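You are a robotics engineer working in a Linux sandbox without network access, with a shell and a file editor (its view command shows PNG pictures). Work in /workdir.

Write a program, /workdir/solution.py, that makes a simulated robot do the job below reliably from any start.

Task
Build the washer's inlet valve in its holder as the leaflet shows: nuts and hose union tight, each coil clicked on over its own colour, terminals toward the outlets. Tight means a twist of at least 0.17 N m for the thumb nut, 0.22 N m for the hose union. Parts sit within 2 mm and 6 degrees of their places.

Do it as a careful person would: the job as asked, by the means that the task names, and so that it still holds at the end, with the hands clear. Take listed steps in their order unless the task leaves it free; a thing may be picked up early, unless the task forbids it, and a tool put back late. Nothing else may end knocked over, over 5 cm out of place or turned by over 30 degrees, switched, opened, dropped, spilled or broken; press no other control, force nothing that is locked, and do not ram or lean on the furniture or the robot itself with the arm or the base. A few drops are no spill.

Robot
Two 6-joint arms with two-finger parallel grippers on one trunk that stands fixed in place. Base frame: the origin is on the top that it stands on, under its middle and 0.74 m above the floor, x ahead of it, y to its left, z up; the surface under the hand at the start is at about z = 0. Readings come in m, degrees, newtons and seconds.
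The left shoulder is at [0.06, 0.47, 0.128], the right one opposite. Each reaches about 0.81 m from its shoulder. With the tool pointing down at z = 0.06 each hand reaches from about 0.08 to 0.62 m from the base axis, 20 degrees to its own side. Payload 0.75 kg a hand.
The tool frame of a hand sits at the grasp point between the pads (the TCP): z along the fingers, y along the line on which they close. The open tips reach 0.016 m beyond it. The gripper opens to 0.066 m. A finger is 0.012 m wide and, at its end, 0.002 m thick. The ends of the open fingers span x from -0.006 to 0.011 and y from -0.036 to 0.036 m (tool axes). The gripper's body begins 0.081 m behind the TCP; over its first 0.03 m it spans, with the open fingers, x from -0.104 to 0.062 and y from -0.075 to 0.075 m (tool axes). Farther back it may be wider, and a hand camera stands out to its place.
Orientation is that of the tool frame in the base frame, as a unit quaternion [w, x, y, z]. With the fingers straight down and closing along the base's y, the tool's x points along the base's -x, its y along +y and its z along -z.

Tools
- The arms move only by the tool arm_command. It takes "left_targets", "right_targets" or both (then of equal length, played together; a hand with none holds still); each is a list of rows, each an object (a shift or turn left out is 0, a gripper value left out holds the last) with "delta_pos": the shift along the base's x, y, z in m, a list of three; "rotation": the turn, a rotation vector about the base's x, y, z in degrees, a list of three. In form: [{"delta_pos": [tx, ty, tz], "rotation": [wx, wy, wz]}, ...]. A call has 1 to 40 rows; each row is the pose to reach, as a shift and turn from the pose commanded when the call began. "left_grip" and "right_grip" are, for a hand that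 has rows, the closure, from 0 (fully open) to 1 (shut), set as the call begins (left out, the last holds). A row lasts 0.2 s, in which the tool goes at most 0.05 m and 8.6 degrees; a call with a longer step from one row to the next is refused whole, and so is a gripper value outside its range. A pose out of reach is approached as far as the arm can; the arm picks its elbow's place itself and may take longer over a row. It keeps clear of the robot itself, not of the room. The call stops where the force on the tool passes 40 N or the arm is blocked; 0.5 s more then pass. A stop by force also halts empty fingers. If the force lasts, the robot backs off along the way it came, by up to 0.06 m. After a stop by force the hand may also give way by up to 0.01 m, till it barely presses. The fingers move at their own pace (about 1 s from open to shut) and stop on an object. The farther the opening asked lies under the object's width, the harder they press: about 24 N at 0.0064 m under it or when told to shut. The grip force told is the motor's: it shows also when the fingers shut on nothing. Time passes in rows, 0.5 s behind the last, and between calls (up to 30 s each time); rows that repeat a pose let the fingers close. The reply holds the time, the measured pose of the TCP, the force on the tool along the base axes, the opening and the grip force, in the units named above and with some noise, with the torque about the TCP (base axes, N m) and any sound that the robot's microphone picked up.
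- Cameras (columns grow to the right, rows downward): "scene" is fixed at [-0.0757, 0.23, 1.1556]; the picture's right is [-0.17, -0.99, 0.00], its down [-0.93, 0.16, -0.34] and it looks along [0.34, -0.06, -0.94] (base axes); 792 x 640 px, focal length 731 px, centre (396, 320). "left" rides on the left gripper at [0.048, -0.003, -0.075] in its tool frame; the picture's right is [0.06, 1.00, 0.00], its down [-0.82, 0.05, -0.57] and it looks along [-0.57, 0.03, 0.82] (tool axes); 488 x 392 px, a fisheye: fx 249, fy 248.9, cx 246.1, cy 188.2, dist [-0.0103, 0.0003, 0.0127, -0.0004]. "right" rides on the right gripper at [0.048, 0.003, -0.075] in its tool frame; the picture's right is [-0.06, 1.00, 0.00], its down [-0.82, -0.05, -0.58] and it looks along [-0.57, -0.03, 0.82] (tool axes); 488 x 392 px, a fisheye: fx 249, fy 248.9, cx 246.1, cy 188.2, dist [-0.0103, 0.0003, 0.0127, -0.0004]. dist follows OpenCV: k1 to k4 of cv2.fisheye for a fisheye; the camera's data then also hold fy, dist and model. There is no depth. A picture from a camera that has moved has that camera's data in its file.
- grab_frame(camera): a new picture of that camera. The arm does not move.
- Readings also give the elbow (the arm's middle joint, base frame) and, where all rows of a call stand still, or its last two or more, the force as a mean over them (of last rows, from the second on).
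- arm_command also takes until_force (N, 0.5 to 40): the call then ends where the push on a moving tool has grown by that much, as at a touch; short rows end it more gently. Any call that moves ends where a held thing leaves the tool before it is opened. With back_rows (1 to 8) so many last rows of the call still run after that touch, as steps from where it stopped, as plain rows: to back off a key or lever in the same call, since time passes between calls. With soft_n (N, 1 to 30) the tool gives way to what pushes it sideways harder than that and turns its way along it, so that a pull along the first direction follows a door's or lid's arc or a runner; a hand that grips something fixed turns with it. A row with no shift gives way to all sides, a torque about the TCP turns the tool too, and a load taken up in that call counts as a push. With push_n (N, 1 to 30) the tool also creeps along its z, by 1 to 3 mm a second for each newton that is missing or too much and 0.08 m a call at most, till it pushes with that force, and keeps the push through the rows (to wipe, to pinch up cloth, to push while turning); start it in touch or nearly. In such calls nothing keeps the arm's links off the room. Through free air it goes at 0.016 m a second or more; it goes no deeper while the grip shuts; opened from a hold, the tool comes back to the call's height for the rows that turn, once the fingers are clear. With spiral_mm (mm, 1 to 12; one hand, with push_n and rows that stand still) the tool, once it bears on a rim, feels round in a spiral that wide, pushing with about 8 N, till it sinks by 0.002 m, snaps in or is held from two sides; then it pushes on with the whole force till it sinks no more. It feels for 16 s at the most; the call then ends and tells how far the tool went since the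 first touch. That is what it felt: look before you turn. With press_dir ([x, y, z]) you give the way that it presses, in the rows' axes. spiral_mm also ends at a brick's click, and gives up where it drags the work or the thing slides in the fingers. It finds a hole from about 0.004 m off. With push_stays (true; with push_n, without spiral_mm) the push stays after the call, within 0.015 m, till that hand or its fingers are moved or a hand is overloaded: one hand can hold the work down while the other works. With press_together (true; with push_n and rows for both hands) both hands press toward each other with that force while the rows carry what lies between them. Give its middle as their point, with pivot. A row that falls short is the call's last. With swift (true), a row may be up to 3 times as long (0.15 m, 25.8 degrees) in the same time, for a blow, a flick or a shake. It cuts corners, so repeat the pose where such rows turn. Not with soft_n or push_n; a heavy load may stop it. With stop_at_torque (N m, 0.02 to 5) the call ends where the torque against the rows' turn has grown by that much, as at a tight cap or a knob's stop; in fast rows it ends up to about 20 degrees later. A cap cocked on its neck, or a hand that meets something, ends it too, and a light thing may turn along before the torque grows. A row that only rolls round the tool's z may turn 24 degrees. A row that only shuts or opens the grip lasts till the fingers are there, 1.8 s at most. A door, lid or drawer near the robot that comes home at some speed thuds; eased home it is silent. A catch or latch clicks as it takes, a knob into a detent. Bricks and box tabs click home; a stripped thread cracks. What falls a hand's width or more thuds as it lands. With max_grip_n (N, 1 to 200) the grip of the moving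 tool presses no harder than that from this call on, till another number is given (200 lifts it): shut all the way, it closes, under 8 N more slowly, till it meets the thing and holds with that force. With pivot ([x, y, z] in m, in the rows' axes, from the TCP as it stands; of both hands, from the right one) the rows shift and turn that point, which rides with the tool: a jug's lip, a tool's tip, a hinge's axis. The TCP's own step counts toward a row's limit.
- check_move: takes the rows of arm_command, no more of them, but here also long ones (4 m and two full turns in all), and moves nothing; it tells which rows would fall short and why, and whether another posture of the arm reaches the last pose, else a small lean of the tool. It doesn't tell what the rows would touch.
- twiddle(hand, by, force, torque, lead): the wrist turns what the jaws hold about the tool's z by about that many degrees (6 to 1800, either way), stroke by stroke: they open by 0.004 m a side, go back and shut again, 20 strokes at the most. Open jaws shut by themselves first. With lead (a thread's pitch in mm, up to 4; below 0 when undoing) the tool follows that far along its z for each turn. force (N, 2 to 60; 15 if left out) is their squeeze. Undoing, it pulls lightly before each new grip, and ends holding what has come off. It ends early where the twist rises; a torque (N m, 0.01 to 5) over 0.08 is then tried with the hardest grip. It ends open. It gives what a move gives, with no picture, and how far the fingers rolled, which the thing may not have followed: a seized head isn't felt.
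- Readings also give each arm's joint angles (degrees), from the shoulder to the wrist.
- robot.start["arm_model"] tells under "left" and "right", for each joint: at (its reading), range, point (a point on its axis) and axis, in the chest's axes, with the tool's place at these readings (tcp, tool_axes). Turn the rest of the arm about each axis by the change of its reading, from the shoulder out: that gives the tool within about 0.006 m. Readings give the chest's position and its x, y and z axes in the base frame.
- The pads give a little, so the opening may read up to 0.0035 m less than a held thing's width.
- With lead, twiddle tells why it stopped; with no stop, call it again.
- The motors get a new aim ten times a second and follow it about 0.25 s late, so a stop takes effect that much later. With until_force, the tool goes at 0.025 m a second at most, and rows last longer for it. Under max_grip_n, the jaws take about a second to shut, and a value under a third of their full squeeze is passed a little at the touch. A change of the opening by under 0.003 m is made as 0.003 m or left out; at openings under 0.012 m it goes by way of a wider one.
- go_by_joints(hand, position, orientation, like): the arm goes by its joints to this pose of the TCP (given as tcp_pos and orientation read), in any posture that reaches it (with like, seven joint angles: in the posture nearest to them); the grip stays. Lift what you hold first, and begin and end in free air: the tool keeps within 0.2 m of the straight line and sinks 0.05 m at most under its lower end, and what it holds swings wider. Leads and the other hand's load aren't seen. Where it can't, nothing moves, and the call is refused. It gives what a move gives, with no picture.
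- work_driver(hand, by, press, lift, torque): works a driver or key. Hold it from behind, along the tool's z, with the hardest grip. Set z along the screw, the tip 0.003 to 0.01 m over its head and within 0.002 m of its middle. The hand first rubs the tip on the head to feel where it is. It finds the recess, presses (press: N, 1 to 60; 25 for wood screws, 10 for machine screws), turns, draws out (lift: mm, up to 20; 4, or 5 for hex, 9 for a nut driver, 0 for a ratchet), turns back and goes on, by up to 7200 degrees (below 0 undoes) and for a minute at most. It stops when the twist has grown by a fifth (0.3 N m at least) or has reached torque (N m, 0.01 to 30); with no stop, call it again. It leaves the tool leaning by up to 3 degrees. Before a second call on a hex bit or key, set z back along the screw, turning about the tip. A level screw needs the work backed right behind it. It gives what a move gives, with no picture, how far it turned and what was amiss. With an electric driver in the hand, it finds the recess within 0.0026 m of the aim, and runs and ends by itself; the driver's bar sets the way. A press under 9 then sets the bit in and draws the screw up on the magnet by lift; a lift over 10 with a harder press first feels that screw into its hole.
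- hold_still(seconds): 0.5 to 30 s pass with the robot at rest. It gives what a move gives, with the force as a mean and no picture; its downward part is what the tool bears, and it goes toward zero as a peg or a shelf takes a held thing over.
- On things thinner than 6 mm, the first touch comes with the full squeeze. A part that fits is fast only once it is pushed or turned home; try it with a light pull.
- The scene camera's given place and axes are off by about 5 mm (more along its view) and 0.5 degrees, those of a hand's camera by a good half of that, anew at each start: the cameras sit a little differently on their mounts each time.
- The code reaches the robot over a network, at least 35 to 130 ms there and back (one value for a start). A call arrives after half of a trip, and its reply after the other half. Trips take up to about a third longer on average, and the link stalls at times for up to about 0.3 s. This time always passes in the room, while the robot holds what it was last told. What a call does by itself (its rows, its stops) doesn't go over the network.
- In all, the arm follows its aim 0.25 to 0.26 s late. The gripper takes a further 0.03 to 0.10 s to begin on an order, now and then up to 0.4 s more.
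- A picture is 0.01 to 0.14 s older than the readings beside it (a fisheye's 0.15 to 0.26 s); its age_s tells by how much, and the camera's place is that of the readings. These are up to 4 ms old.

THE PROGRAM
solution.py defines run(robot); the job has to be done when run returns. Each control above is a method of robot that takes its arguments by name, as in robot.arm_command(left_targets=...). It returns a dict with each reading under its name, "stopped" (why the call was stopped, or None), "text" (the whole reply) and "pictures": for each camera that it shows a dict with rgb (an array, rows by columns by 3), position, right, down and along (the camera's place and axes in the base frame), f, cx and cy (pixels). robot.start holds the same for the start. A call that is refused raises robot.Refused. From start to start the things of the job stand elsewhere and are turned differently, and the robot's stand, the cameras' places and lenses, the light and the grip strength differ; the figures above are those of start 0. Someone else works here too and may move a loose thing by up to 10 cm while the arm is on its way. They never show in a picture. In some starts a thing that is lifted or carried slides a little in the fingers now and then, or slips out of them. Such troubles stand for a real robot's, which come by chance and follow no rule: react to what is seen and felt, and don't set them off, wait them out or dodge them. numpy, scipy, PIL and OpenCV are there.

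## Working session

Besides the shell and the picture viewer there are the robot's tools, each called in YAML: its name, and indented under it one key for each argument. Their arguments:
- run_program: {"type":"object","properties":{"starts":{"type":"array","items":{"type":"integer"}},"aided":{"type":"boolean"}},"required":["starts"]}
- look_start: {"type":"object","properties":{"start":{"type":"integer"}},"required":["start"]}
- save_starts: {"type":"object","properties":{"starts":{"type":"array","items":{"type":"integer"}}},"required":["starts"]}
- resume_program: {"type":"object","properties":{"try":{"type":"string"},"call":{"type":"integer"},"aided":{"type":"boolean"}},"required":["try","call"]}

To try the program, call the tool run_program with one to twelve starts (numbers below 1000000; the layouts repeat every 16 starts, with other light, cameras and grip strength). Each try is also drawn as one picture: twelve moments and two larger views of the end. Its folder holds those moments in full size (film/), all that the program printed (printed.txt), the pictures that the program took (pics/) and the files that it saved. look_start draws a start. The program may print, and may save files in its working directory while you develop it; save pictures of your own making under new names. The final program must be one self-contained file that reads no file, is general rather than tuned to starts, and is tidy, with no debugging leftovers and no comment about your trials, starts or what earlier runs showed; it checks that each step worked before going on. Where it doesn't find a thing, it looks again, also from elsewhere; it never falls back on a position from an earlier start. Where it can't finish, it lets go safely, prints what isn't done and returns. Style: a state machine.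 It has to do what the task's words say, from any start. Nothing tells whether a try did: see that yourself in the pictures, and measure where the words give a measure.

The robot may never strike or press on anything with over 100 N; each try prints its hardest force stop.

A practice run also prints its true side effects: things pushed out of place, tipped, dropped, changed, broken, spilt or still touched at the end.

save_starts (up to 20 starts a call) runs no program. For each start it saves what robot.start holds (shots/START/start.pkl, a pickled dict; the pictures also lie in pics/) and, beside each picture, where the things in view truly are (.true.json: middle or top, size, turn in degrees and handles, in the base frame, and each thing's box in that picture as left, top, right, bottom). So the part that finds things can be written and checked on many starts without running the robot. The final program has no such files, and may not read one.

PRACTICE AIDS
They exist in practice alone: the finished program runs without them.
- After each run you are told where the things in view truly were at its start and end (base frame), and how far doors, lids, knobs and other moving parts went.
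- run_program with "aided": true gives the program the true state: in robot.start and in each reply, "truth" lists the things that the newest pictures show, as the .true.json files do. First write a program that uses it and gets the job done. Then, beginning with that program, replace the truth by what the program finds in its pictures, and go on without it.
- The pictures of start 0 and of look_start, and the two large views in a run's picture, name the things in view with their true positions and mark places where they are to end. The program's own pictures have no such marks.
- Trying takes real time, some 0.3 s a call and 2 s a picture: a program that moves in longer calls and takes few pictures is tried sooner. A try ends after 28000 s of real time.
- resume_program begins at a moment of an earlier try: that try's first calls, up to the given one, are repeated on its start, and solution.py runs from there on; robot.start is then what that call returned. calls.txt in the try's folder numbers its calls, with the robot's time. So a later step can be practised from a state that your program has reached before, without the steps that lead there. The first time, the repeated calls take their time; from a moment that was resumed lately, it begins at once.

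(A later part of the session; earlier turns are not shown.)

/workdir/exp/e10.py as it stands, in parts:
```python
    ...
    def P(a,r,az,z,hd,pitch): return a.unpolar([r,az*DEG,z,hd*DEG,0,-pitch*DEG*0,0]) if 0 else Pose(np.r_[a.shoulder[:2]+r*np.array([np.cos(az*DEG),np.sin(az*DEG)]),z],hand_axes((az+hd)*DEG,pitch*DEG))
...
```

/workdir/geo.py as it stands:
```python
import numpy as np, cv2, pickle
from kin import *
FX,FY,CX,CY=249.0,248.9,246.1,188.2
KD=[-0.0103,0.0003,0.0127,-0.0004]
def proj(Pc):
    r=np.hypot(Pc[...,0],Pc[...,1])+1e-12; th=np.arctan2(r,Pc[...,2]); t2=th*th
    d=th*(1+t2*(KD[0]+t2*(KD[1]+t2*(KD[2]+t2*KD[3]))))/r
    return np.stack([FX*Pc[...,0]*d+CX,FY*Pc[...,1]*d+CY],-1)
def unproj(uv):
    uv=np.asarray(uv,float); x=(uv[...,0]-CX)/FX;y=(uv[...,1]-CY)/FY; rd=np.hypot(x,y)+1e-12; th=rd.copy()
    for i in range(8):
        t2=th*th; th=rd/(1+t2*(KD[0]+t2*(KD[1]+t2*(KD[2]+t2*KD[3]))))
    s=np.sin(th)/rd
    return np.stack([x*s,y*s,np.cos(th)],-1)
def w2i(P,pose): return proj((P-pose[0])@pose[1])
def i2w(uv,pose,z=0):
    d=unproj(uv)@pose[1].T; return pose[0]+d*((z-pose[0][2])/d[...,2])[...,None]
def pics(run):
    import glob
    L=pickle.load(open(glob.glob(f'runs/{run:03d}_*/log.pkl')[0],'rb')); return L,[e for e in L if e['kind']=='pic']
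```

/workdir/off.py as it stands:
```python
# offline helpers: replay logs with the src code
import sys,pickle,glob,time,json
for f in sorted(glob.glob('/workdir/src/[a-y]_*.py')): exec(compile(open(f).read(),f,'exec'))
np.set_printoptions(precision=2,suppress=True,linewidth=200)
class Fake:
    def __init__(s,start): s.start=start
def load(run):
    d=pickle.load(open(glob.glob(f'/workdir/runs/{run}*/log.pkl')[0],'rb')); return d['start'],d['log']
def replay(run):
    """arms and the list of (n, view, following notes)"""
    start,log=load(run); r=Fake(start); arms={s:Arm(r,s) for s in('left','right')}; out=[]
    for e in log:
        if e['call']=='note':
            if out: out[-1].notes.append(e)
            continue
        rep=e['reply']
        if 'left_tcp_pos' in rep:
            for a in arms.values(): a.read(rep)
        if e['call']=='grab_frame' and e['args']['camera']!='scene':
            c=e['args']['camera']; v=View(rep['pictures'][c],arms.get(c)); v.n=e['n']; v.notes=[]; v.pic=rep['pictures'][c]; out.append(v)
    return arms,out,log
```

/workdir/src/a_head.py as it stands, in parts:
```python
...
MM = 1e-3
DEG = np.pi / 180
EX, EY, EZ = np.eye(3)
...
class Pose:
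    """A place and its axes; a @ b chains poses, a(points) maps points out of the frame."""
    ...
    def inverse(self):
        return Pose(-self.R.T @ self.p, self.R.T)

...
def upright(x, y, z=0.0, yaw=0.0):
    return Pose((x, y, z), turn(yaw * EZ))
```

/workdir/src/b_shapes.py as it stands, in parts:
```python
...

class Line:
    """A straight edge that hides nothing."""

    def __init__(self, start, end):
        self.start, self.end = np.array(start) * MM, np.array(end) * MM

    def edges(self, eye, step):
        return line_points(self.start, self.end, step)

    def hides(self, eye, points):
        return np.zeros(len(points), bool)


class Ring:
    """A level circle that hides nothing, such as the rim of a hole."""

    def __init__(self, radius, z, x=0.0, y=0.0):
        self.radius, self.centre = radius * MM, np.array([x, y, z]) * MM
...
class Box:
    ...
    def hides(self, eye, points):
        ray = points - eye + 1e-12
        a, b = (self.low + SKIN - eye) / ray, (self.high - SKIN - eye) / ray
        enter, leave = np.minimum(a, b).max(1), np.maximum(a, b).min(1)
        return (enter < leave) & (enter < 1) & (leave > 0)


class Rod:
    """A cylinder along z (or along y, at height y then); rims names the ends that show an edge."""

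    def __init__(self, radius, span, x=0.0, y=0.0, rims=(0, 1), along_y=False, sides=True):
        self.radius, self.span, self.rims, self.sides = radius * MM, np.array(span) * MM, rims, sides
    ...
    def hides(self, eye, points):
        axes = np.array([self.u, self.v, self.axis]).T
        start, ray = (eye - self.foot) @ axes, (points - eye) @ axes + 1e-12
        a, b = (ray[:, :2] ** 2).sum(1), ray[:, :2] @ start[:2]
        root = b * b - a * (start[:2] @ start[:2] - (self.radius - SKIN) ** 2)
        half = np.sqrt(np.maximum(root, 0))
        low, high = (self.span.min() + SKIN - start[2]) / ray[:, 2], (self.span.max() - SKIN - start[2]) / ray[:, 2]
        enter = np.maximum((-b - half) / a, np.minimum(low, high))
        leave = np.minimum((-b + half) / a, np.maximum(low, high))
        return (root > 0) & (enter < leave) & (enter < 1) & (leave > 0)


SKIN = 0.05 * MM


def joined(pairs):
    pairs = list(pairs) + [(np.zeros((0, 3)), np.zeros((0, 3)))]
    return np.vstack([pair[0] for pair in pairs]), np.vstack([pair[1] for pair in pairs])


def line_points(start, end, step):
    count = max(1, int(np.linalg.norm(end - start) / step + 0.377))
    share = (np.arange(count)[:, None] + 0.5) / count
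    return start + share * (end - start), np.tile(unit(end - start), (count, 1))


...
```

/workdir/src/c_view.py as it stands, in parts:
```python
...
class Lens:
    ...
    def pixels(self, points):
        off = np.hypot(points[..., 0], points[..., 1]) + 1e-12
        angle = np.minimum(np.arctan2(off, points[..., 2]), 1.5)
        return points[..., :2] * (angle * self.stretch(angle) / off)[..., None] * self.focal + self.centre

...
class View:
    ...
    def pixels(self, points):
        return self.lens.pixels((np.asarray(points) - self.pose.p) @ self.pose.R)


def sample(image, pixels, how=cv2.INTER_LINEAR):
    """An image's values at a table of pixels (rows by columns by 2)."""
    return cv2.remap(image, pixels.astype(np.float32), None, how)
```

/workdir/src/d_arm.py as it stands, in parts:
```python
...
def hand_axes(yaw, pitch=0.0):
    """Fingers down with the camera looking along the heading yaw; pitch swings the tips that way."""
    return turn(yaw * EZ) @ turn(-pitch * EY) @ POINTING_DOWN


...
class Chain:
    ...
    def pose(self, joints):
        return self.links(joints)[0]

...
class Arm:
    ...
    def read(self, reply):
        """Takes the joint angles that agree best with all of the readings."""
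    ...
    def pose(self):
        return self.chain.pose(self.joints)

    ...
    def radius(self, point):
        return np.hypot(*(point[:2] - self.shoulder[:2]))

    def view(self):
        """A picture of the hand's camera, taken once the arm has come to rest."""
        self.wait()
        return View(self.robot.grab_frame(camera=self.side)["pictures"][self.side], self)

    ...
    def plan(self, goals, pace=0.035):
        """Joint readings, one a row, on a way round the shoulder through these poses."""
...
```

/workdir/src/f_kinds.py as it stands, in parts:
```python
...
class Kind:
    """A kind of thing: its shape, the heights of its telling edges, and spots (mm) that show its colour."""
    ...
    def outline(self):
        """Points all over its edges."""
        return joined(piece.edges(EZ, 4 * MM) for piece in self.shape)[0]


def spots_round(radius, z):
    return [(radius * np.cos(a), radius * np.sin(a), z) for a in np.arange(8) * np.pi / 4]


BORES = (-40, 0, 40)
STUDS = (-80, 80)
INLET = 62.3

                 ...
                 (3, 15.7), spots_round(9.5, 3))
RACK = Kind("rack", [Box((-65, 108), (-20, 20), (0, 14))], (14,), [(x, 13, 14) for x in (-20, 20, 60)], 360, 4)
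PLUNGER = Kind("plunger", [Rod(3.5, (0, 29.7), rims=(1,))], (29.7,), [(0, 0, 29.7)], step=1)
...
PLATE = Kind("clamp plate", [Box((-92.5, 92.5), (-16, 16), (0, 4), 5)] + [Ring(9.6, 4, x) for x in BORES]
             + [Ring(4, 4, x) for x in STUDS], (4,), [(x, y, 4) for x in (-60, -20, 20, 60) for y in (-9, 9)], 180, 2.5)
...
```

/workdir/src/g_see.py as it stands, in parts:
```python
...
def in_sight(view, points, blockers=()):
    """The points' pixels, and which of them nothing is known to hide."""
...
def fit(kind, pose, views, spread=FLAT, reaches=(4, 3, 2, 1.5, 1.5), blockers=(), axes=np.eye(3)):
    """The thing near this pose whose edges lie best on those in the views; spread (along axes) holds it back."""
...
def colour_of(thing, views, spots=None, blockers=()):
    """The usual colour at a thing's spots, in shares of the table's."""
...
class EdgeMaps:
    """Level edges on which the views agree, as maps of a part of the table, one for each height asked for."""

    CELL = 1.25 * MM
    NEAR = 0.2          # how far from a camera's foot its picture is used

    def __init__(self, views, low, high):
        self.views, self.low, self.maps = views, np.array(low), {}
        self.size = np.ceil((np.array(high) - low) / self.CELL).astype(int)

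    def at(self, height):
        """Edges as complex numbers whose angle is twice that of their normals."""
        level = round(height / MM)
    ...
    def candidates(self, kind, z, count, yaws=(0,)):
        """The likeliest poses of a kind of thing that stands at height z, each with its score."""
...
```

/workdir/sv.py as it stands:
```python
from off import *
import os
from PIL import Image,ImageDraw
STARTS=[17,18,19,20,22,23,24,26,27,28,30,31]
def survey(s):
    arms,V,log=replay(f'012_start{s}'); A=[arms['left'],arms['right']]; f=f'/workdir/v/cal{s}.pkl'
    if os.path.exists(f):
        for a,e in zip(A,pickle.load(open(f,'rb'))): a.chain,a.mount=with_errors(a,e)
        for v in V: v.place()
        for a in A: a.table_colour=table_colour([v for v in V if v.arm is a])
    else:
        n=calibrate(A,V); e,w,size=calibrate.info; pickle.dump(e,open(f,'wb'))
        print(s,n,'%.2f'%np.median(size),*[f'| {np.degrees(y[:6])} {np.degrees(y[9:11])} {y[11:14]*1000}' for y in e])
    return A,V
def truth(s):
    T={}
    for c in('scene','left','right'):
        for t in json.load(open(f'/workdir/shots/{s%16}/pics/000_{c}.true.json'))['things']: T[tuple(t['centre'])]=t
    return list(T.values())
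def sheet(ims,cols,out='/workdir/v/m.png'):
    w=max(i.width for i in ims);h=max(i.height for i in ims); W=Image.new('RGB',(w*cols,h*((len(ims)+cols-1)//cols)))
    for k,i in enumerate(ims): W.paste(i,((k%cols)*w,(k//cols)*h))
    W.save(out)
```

```bash
cd /workdir && sed -i 's/NEAR = 0.2 /NEAR = 0.24/' src/g_see.py && cat >> src/g_see.py <<'E'


def best_views(kind, pose, views, count=6):
    """The views that show a thing there largest and most fully."""
    def merit(view):
        return in_sight(view, pose(kind.outline))[1].mean() ** 2 / np.linalg.norm(view.pose.p - pose.p) ** 2

    return sorted(views, key=merit, reverse=True)[:count]
E
cat > t.py <<'E'
from sv import *
out={}
for s in STARTS[int(sys.argv[1])::2]:
    A,V=survey(s); M=EdgeMaps(V,(0,-.45),(.66,.52)); out[s]=[]
    for k,z,n,yaws in ((DIAPHRAGM,0,8,None),(TUBE,0,8,None),(STRAINER,0,8,None),(NUT,0,6,None),(UNION,0,4,None),(SEAL,.022,4,None),(PLUNGER,.005,10,None),(COIL,0,5,np.arange(0,360,10)),(HOLDER,0,2,np.arange(-92,-87,1)),(BODY,0,2,np.arange(-120,-60,1.5)),(PLATE,.014,2,np.arange(-180,0,1.5)),(RACK,0,2,np.arange(-180,0,2))):
        for sc,p in M.candidates(k,z,n,(0,) if yaws is None else yaws*DEG):
            vs=best_views(k,p,V); th=fit(k,p,vs); out[s].append((k.name,sc,th.pose.p,th.pose.yaw,th.support,colour_of(th,vs)))
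pickle.dump(out,open(f'v/det{sys.argv[1]}.pkl','wb'))
E
export OMP_NUM_THREADS=1 OPENBLAS_NUM_THREADS=1; time (python3 t.py 0 > v/o0 & python3 t.py 1 > v/o1; wait; cat v/o0 v/o1)
cat > t2.py <<'E'
from sv import *
D={**pickle.load(open('v/det0.pkl','rb')),**pickle.load(open('v/det1.pkl','rb'))}
key={'diaphragm':'diaphragm','guide tube':'guide','strainer':'strainer','seal':'seal','plunger':'plunger','coil':'coil','body':'body','clamp plate':'plate'}
cnt={'thumb nut':2,'hose union':1,'holder':1,'rack':1}
for name in list(key)+list(cnt):
    tr=[];fa=[];miss=[]
    for s,o in D.items():
        c=[x for x in o if x[0]==name]
        if name in key:
            T=[np.array(t['centre'][:2]) for t in truth(s) if key[name] in t['name']]; tol=.025 if name=='body' else .009
            for x in c: (tr if any(np.linalg.norm(x[2][:2]-t)<tol for t in T) and (name!='body' or x is c[0]) else fa).append((s,)+x)
            miss+=[(s,t) for t in T if not any(np.linalg.norm(x[2][:2]-t)<tol for x in c)]
        else: tr+=[(s,)+x for x in c[:cnt[name]]]; fa+=[(s,)+x for x in c[cnt[name]:]]
    f=lambda x:'%d %.2f %.2f %s %s'%(x[0],x[2],x[5],(x[3][:2]*1000).round(),x[6])
    print(name,len(tr),'missed',miss)
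    print('  worst true :',' | '.join(f(x) for x in sorted(tr,key=lambda x:x[5])[:3]))
    print('  best false :',' | '.join(f(x) for x in sorted(fa,key=lambda x:-x[5])[:3]))
    C=np.array([x[6] for x in tr]); L=np.log(C); print('  colour',C.min(0),C.max(0),'logR/B',(L[:,0]-L[:,2]).min().round(2),(L[:,0]-L[:,2]).max().round(2),'logG/B',(L[:,1]-L[:,2]).min().round(2),(L[:,1]-L[:,2]).max().round(2))
E
python3 t2.py
```

```text
diaphragm 33 missed [(17, array([0.28, 0.25])), (17, array([0.21, 0.21])), (17, array([0.15, 0.37]))]
  worst true : 23 0.68 0.60 [183. 382.] [0.14 0.16 0.22] | 30 0.71 0.60 [119. 247.] [0.25 0.23 0.28] | 23 0.71 0.61 [102. 295.] [0.22 0.22 0.25]
  best false : 17 0.81 0.81 [288. 253.] [0.1  0.12 0.14] | 17 0.74 0.74 [217. 215.] [0.1  0.09 0.11] | 17 0.67 0.68 [155. 367.] [0.13 0.13 0.16]
  colour [0.09 0.09 0.1 ] [0.27 0.25 0.28] logR/B -0.41 0.4 logG/B -0.3 0.12
guide tube 32 missed [(17, array([0.36, 0.25])), (17, array([0.35, 0.31])), (17, array([0.34, 0.39])), (27, array([0.28, 0.11]))]
  worst true : 24 0.62 0.52 [360. 384.] [1.4  1.11 1.  ] | 24 0.66 0.55 [360. 233.] [1.4 1.1 1. ] | 24 0.63 0.57 [318. 321.] [1.4  1.11 1.  ]
  best false : 17 0.76 0.78 [347. 387.] [2.14 1.61 1.29] | 17 0.75 0.72 [361. 308.] [2.06 1.57 1.26] | 17 0.71 0.70 [373. 254.] [2.07 1.56 1.27]
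  colour [1.4 1.1 1. ] [2.46 1.88 1.51] logR/B 0.25 0.53 logG/B 0.1 0.23
strainer 12 missed []
  worst true : 18 0.49 0.45 [216. 464.] [0.4  0.53 0.96] | 30 0.57 0.51 [ 32. 320.] [0.58 0.68 1.09] | 20 0.56 0.51 [264. 324.] [0.51 0.64 1.08]
  best false : 23 0.59 0.45 [ 168. -178.] [1.87 0.74 0.31] | 26 0.65 0.43 [ 172. -269.] [1.98 0.67 0.26] | 30 0.65 0.43 [ 107. -217.] [2.02 0.84 0.39]
  colour [0.27 0.41 0.87] [0.79 0.77 1.16] logR/B -1.18 -0.34 logG/B -0.76 -0.37
seal 10 missed [(17, array([ 0.14, -0.2 ])), (27, array([ 0.03, -0.28]))]
  worst true : 19 0.72 0.66 [ 214. -229.] [2.12 0.77 0.32] | 18 0.72 0.67 [ 210. -239.] [1.87 0.82 0.38] | 24 0.74 0.68 [ 193. -198.] [2.29 0.82 0.32]
  best false : 27 0.74 0.67 [  36. -279.] [2.09 0.75 0.36] | 17 0.74 0.63 [ 150. -195.] [2.19 0.84 0.4 ] | 30 0.78 0.56 [318. 422.] [1.   0.74 0.5 ]
  colour [1.79 0.67 0.27] [2.39 0.97 0.43] logR/B 1.47 2.0 logG/B 0.76 0.94
plunger 28 missed [(17, array([ 0.12, -0.07])), (17, array([ 0.13, -0.11])), (17, array([ 0.13, -0.15])), (27, array([ 0.01, -0.15])), (27, array([ 0.01, -0.19])), (27, array([ 0.02, -0.23])), (26, array([ 0.11, -0.15])), (26, array([ 0.13, -0.19]))]
  worst true : 23 0.39 0.45 [135. -55.] [2.17 1.65 1.39] | 24 0.40 0.47 [157. -77.] [1.93 1.45 1.14] | 31 0.45 0.48 [139. -75.] [2.59 2.05 1.61]
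  best false : 31 0.77 0.55 [317. 435.] [0.01 0.02 0.12] | 26 0.63 0.54 [445. 324.] [1.46 1.12 0.88] | 17 0.47 0.54 [135. -70.] [2.33 1.7  1.34]
  colour [1.51 1.15 0.91] [2.59 2.05 1.62] logR/B 0.37 0.57 logG/B 0.15 0.26
coil 28 missed [(17, array([ 0.28, -0.26])), (17, array([ 0.28, -0.09])), (17, array([ 0.23, -0.17])), (27, array([ 0.16, -0.28])), (27, array([ 0.15, -0.16])), (27, array([ 0.09, -0.19])), (28, array([ 0.31, -0.12])), (28, array([ 0.33, -0.22]))]
  worst true : 24 0.76 0.72 [331. -83.] [1.4  1.11 0.51] | 22 0.79 0.77 [ 309. -144.] [1.45 1.59 0.9 ] | 20 0.78 0.80 [ 302. -169.] [1.2  1.32 0.8 ]
  best false : 28 0.81 0.86 [ 317. -124.] [2.68 1.98 0.78] | 28 0.82 0.84 [ 341. -217.] [0.83 1.38 0.55] | 27 0.81 0.83 [ 103. -185.] [1.   1.47 0.59]
  colour [0.68 0.28 0.21] [2.68 2.01 0.9 ] logR/B 0.34 2.25 logG/B 0.25 1.21
body 11 missed [(20, array([0.38, 0.38]))]
  worst true : 24 0.47 0.51 [447. 283.] [1.4  1.11 1.  ] | 30 0.86 0.62 [319. 383.] [1.88 1.42 1.09] | 23 0.75 0.67 [363. 273.] [2.01 1.51 1.15]
  best false : 20 0.82 0.75 [352. 376.] [1.7  1.34 1.08] | 27 0.55 0.40 [262. 366.] [2.3  1.71 1.25] | 31 0.50 0.37 [419. 350.] [1.85 1.39 0.96]
  colour [1.4  1.11 1.  ] [2.31 1.72 1.24] logR/B 0.33 0.64 logG/B 0.1 0.35
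clamp plate 10 missed [(17, array([ 0.49, -0.1 ])), (27, array([ 0.34, -0.27]))]
  worst true : 18 0.73 0.60 [ 573. -123.] [0.98 0.81 0.7 ] | 22 0.73 0.60 [ 530. -117.] [1.04 0.86 0.73] | 31 0.62 0.65 [532. -64.] [0.81 0.66 0.54]
  best false : 17 0.76 0.60 [ 502. -102.] [1.29 1.03 0.83] | 19 0.54 0.56 [ 467. -205.] [1.12 0.94 0.82] | 23 0.55 0.55 [ 487. -139.] [1.06 0.85 0.72]
  colour [0.81 0.66 0.54] [1.23 0.97 0.8 ] logR/B 0.33 0.44 logG/B 0.14 0.22
thumb nut 24 missed []
  worst true : 31 0.91 0.64 [ 393. -161.] [1.69 0.94 0.21] | 17 0.90 0.66 [ 374. -160.] [2.3  1.41 0.45] | 26 0.90 0.67 [ 359. -170.] [2.23 1.35 0.39]
  best false : 28 0.74 0.46 [279. 418.] [0.27 0.31 0.53] | 19 0.69 0.45 [272. 388.] [0.23 0.28 0.48] | 22 0.52 0.42 [208. 274.] [0.24 0.26 0.48]
  colour [0.94 0.51 0.08] [2.67 1.83 0.67] logR/B 1.35 2.52 logG/B 0.94 1.91
hose union 12 missed []
  worst true : 17 0.73 0.55 [ 381. -220.] [1.26 0.99 0.81] | 18 0.71 0.57 [ 433. -188.] [1.14 0.94 0.82] | 27 0.68 0.57 [ 257. -291.] [1.09 0.85 0.7 ]
  best false : 24 0.45 0.39 [513. 278.] [1.31 1.01 0.74] | 31 0.53 0.38 [212. 385.] [0.96 0.86 0.82] | 26 0.51 0.37 [208. 415.] [1.08 0.9  0.9 ]
  colour [0.98 0.79 0.64] [1.28 1.01 0.84] logR/B 0.33 0.44 logG/B 0.13 0.21
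holder 12 missed []
  worst true : 24 0.74 0.59 [305.  77.] [1.4  1.1  0.67] | 30 0.77 0.64 [208.  78.] [2.1 1.4 0.8] | 23 0.75 0.66 [252.  83.] [2.04 1.36 0.8 ]
  best false : 17 0.44 0.42 [316.  91.] [1.93 1.19 0.61] | 27 0.45 0.41 [159.  42.] [2.42 1.5  0.78] | 19 0.42 0.41 [300.  91.] [2.05 1.28 0.67]
  colour [1.4  1.1  0.59] [2.38 1.5  0.84] logR/B 0.73 1.24 logG/B 0.47 0.77
rack 12 missed []
  worst true : 27 0.76 0.68 [  23. -195.] [2.12 1.25 0.64] | 24 0.82 0.69 [ 169. -116.] [2.01 1.15 0.66] | 23 0.88 0.70 [146. -95.] [2.16 1.29 0.66]
  best false : 22 0.67 0.78 [ 191. -191.] [2.02 1.17 0.55] | 26 0.69 0.65 [ 129. -183.] [2.13 1.26 0.58] | 18 0.67 0.65 [ 208. -143.] [1.86 1.22 0.61]
  colour [1.85 1.15 0.54] [2.25 1.38 0.75] logR/B 0.99 1.32 logG/B 0.55 0.79
real	2m50.522s
user	5m19.352s
sys	0m11.229s
```

save_starts:
  starts: [17,18,19,20,22,23,24,26,27,28,30,31]

```text
shots/17: start.pkl, pics/000_scene.true.json, pics/000_right.true.json, pics/000_left.true.json
shots/18: start.pkl, pics/000_scene.true.json, pics/000_right.true.json, pics/000_left.true.json
shots/19: start.pkl, pics/000_scene.true.json, pics/000_right.true.json, pics/000_left.true.json
shots/20: start.pkl, pics/000_scene.true.json, pics/000_right.true.json, pics/000_left.true.json
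shots/22: start.pkl, pics/000_scene.true.json, pics/000_right.true.json, pics/000_left.true.json
shots/23: start.pkl, pics/000_scene.true.json, pics/000_right.true.json, pics/000_left.true.json
shots/24: start.pkl, pics/000_scene.true.json, pics/000_right.true.json, pics/000_left.true.json
shots/26: start.pkl, pics/000_scene.true.json, pics/000_right.true.json, pics/000_left.true.json
shots/27: start.pkl, pics/000_scene.true.json, pics/000_right.true.json, pics/000_left.true.json
shots/28: start.pkl, pics/000_scene.true.json, pics/000_right.true.json, pics/000_left.true.json
shots/30: start.pkl, pics/000_scene.true.json, pics/000_right.true.json, pics/000_left.true.json
shots/31: start.pkl, pics/000_scene.true.json, pics/000_right.true.json, pics/000_left.true.json
```

```bash
cd /workdir && ls runs/012_start17 shots; sed -i 's/shots\/{s%16}/shots\/{s}/' sv.py; python3 t2.py | grep missed; cat > t3.py <<'E'
from sv import *
D={**pickle.load(open('v/det0.pkl','rb')),**pickle.load(open('v/det1.pkl','rb'))}
key={'diaphragm':'diaphragm','guide tube':'guide','strainer':'strainer','seal':'seal','plunger':'plunger','clamp plate':'plate'}
for s,o in D.items():
    E=[]
    for name in key:
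        for t in truth(s):
            if key[name] in t['name']:
                c=min([x for x in o if x[0]==name],key=lambda x:np.linalg.norm(x[2][:2]-t['centre'][:2])); e=c[2][:2]-t['centre'][:2]
                if np.linalg.norm(e)<.012: E.append(np.r_[t['centre'][:2],e])
    E=np.array(E); n=len(E)
    A=np.zeros((n,2,4)); A[:,0,0]=1;A[:,1,1]=1;A[:,0,2]=-E[:,1];A[:,1,2]=E[:,0];A[:,0,3]=E[:,0];A[:,1,3]=E[:,1]
    x=np.linalg.lstsq(A.reshape(-1,4),E[:,2:].ravel(),rcond=None)[0]; r=E[:,2:]-A@x
    rack=[x for x in o if x[0]=='rack'][0]; P=upright(*rack[2],rack[3]).inverse
    print(s,n,x*1000,'rms',(r.std()*1000).round(2),'max',(np.abs(r).max()*1000).round(2),[ (P(c[2])[:2]*1000).round(1).tolist() for c in o if (c[0]=='plunger' and c[4]>.42 and np.abs(P(c[2])[1])<.004) or (c[0]=='seal' and c[4]>.6)])
E
python3 t3.py
```

```text
runs/012_start17:
calls.txt
film
film.png
log.pkl
pics
printed.txt
solution.py

shots:
0
1
10
11
12
13
14
15
17
18
19
2
20
22
23
24
26
27
28
3
30
31
4
5
6
7
8
9
diaphragm 33 missed [(17, array([0.28, 0.25])), (17, array([0.21, 0.21])), (17, array([0.15, 0.37]))]
guide tube 32 missed [(17, array([0.36, 0.25])), (17, array([0.35, 0.31])), (17, array([0.34, 0.39])), (27, array([0.28, 0.11]))]
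strainer 12 missed []
seal 10 missed [(17, array([ 0.14, -0.2 ])), (27, array([ 0.03, -0.28]))]
plunger 28 missed [(17, array([ 0.12, -0.07])), (17, array([ 0.13, -0.11])), (17, array([ 0.13, -0.15])), (27, array([ 0.01, -0.15])), (27, array([ 0.01, -0.19])), (27, array([ 0.02, -0.23])), (26, array([ 0.11, -0.15])), (26, array([ 0.13, -0.19]))]
coil 28 missed [(17, array([ 0.28, -0.26])), (17, array([ 0.28, -0.09])), (17, array([ 0.23, -0.17])), (27, array([ 0.16, -0.28])), (27, array([ 0.15, -0.16])), (27, array([ 0.09, -0.19])), (28, array([ 0.31, -0.12])), (28, array([ 0.33, -0.22]))]
body 11 missed [(20, array([0.38, 0.38]))]
clamp plate 10 missed [(17, array([ 0.49, -0.1 ])), (27, array([ 0.34, -0.27]))]
thumb nut 24 missed []
hose union 12 missed []
holder 12 missed []
rack 12 missed []
17 11 [10.74 -1.06  4.93  0.72] rms 0.34 max 0.74 [[82.2, -0.2], [35.6, -0.1], [-4.4, -0.1], [-44.4, -0.3]]
19 12 [-5.09  0.59  1.61 -0.7 ] rms 0.27 max 0.52 [[82.3, -0.5], [-44.7, -0.1], [35.2, -0.2], [-5.0, -0.2]]
22 12 [ 1.59 -1.22 -6.1   0.69] rms 0.36 max 1.07 [[82.6, -0.2], [35.8, -1.1], [-4.9, -0.0], [-44.7, -0.3]]
24 12 [ 0.79 -1.69 -1.68 -0.78] rms 0.3 max 0.62 [[85.2, -0.2], [38.6, -0.1], [-1.9, -0.2], [-41.7, -0.3]]
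27 8 [ 5.11 -0.73 13.89 -0.99] rms 0.25 max 0.61 [[85.0, -0.1]]
30 12 [ 2.96 -1.52 -1.09 -0.28] rms 0.33 max 0.88 [[82.0, -0.2], [36.2, -0.1], [-4.8, -0.4], [-44.8, -0.3]]
18 12 [ 0.84  0.26 -0.87 -0.47] rms 0.3 max 0.58 [[85.0, -0.3], [38.1, -0.3], [-2.2, -0.6], [-42.1, -0.1]]
20 12 [-4.63 -2.78  6.79 -0.49] rms 0.26 max 0.66 [[82.1, -0.2], [35.3, -0.1], [-5.2, -0.5], [-44.8, -0.2]]
23 12 [-2.47  1.71  4.75  0.32] rms 0.29 max 0.5 [[84.9, -0.3], [38.2, -0.1], [-1.8, -0.0], [-41.6, -0.8]]
26 10 [ 0.72 -0.31  5.34  0.55] rms 0.22 max 0.47 [[82.2, -0.2], [35.1, -0.1]]
28 12 [ 5.15 -0.27 -0.9  -0.4 ] rms 0.25 max 0.49 [[82.1, -0.2], [34.8, -0.5], [-5.0, -0.1], [-44.9, -0.2]]
31 12 [ 2.53  0.54 -7.25  0.4 ] rms 0.32 max 0.74 [[82.1, -0.2], [35.0, -0.1], [-4.3, -0.7], [-43.9, -0.3]]
```

```bash
cd /workdir
cat > t.py <<'E'
from sv import *
st,log=load('011_start0')
for e in log:
    if e['call']=='arm_command' and 'left_grip' in e['args']: print(e['args']['left_grip'],e['reply']['left_opening'],e['reply']['left_grasp_force'])
print(st['arm_model']['left']['range'],st['arm_model']['right']['range'])
print([e for e in log if e['call']=='arm_command'][-1]['reply']['text'])
print([e for e in log if e['call']=='check_move'][0]['reply'])
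print([e for e in log if e['call']=='check_move'][-1]['reply']['text'])
A,V=survey(17)
for a in A:
    for p in ((.3,.1,.06,0,0),(.3,.1,.06,90,0),(.3,.1,.06,-90,0),(.3,.1,.06,45,30)):
        g=Pose(p[:3],hand_axes(p[3]*DEG,p[4]*DEG))
        try: print(a.side,p,a.radius(g.p).round(3),np.degrees(a.plan([g])[-1]))
        except Exception as e: print(a.side,p,e)
E
python3 t.py
```

```text
0.0 0.066 0.2
0.25 0.0501 0.2
0.5 0.033 0.0
0.75 0.016 0.0
1.0 0.0 18.9
[[-175.0, 175.0], [-104.0, 70.0], [0.0, 0.0], [2.0, 178.0], [-175.0, 175.0], [-105.0, 126.0], [-175.0, 175.0]] [[-175.0, 175.0], [-104.0, 70.0], [0.0, 0.0], [2.0, 178.0], [-175.0, 175.0], [-105.0, 126.0], [-175.0, 175.0]]
time_s: 324.8
left_tcp_pos: [0.2502, 0.3002, 0.1558]
left_orientation: [0.0, 0.003, 1.0, -0.002]
left_wrist_force: [0.9, -0.2, 0.5]
left_torque: [0.09, 0.01, -0.02]
left_opening: 0.0
left_grasp_force: 18.8
left_joint angles: [41.6, -17.9, 0.0, 122.6, 0.2, 75.2, 41.3]
left_elbow: [0.034, 0.494, 0.4319]
right_tcp_pos: [0.2543, -0.3295, 0.2009]
right_orientation: [0.018, 0.006, 1.0, 0.002]
right_wrist_force: [0.4, -0.4, 0.4]
right_torque: [0.0, 0.02, -0.02]
right_opening: 0.066
right_grasp_force: 0.0
right_joint angles: [36.8, -23.6, 0.0, 118.6, -1.0, 83.2, 37.5]
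right_elbow: [0.008, -0.5091, 0.427]
left joints allow a turn about the tool's z of: [210.0, -130.0]
chest position: [0.0001, -0.0, 0.1282]
chest axes: [[1.0, 0.0, 0.0], [0.0, 1.0, 0.0], [0.0, 0.0, 1.0]]
{'stopped': None, 'text': "left hand would fall short: row 1 (row 1: the arm would meet the robot's body; short by 0.055 m and 16.0 degrees; no clear posture reaches the last pose from here)", 'left hand would fall short': "row 1 (row 1: the arm would meet the robot's body; short by 0.055 m and 16.0 degrees; no clear posture reaches the last pose from here)", 'pictures': {}}
left hand would fall short: row 1 (row 1: joint 6 at its end (1 is at the shoulder); short by 0.006 m and 4.0 degrees; no clear posture reaches the last pose from here; it does with the tool turned by [8.0, -13.0, 0.0] degrees about the base axes)
left (0.3, 0.1, 0.06, 0, 0) 0.441 [57.3  21.49 93.2  -0.02 67.47 54.07]
left (0.3, 0.1, 0.06, 90, 0) 0.441 [ 57.32  21.48  93.22  -0.03  67.4  144.09]
left (0.3, 0.1, 0.06, -90, 0) 0.441 [ 57.31  21.52  93.16  -0.09  67.49 -35.9 ]
left (0.3, 0.1, 0.06, 45, 30) 0.441 [ 69.29  29.01  86.29 -27.67  81.29 119.59]
right (0.3, 0.1, 0.06, 0, 0) a pose is out of reach
right (0.3, 0.1, 0.06, 90, 0) a pose is out of reach
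right (0.3, 0.1, 0.06, -90, 0) a pose is out of reach
right (0.3, 0.1, 0.06, 45, 30) 0.618 [ 70.49  39.99  66.84 -15.75  50.91  36.34]
```

```bash
cd /workdir && python3 - <<'E'
s=open('src/b_shapes.py').read()
s=s.replace('''class Line:
    """A straight edge that hides nothing."""

    def __init__(self, start, end):
        self.start, self.end = np.array(start) * MM, np.array(end) * MM

    def edges(self, eye, step):
        return line_points(self.start, self.end, step)

    def hides(self, eye, points):
        return np.zeros(len(points), bool)


''','')
s=s.replace('''        return np.zeros(len(points), bool)


class Box''','''        return np.zeros(len(points), bool)

    def distance(self, points):
        return np.full(len(points), np.inf)


class Box''')
s=s.replace('''        return (enter < leave) & (enter < 1) & (leave > 0)


class Rod''','''        return (enter < leave) & (enter < 1) & (leave > 0)

    def distance(self, points):
        return signed_distance(np.maximum(self.low - points, points - self.high))


class Rod''')
s=s.replace('''        return (root > 0) & (enter < leave) & (enter < 1) & (leave > 0)


SKIN = 0.05 * MM
''','''        return (root > 0) & (enter < leave) & (enter < 1) & (leave > 0)

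    def distance(self, points):
        u, v, along = np.array([self.u, self.v, self.axis]) @ (points - self.foot).T
        return signed_distance(np.c_[np.hypot(u, v) - self.radius, np.maximum(self.span[0] - along, along - self.span[1])])


SKIN = 0.05 * MM


def signed_distance(beyond):
    return np.linalg.norm(np.maximum(beyond, 0), axis=1) + np.minimum(beyond.max(1), 0)
''')
open('src/b_shapes.py','w').write(s)
s=open('src/f_kinds.py').read()
s=s.replace('''RACK = Kind("rack", [Box((-65, 108), (-20, 20), (0, 14))], (14,), [(x, 13, 14) for x in (-20, 20, 60)], 360, 4)''',
'''RACK = Kind("rack", [Box((-85, 85), (-20, 20), (0, 14))], (14,), [(x, 13, 14) for x in (-45, 0, 45)], 180, 4)
STAND = Kind("stand", [Box((s * 52, s * 68), (-26, 26), (0, 14)) for s in (-1, 1)], (14,), [], 180, 4)''')
s=s.replace('''        return joined(piece.edges(EZ, 4 * MM) for piece in self.shape)[0]
''','''        return joined(piece.edges(EZ, 4 * MM) for piece in self.shape)[0]

    @cached_property
    def radius(self):
        return np.hypot(*self.outline[:, :2].T).max()

    @cached_property
    def height(self):
        return self.outline[:, 2].max()
''')
s+='''
    def distance(self, points):
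        points = self.pose.inverse(points)
        return np.min([piece.distance(points) for piece in self.kind.shape], 0)

    @property
    def top(self):
        return self.pose.p[2] + self.kind.height
'''
open('src/f_kinds.py','w').write(s)
E
cat > t.py <<'E'
from sv import *
from dev import overlay
import dev
D={**pickle.load(open('v/det0.pkl','rb')),**pickle.load(open('v/det1.pkl','rb'))}
# top-down mosaics in the plate's and rack's frames
ims=[]
for s in (19,23,28):
    A,V=survey(s)
    for name,z,half in (('clamp plate',.014,(.11,.045)),('rack',.014,(.125,.045))):
        c=[x for x in D[s] if x[0]==name][0]; P=upright(*c[2][:2],z,c[3])
        x,y=np.meshgrid(np.arange(-.125,.125,.00025),np.arange(-.04,.04,.00025)); pts=P(np.stack([x,y,0*x],-1))
        vs=best_views(PLATE,P,V,7); L=[]
        for v in vs:
            px=v.pixels(pts); im=sample(v.image,px); im[sample(v.clear,px)<.9]=np.nan; L.append(im)
        im=Image.fromarray(np.nan_to_num(np.nanmedian(L,0)).astype(np.uint8)); d=ImageDraw.Draw(im)
        for k in range(-120,121,10): d.line([(500+4*k,0),(500+4*k,12 if k%50 else 25)],fill='red')
        for k in range(-30,31,10): d.line([(0,160+4*k),(15,160+4*k)],fill='red')
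        ims.append(im)
sheet(ims,2)
E
python3 t.py 2>&1 | tail -3
```

```text
(no output)
```

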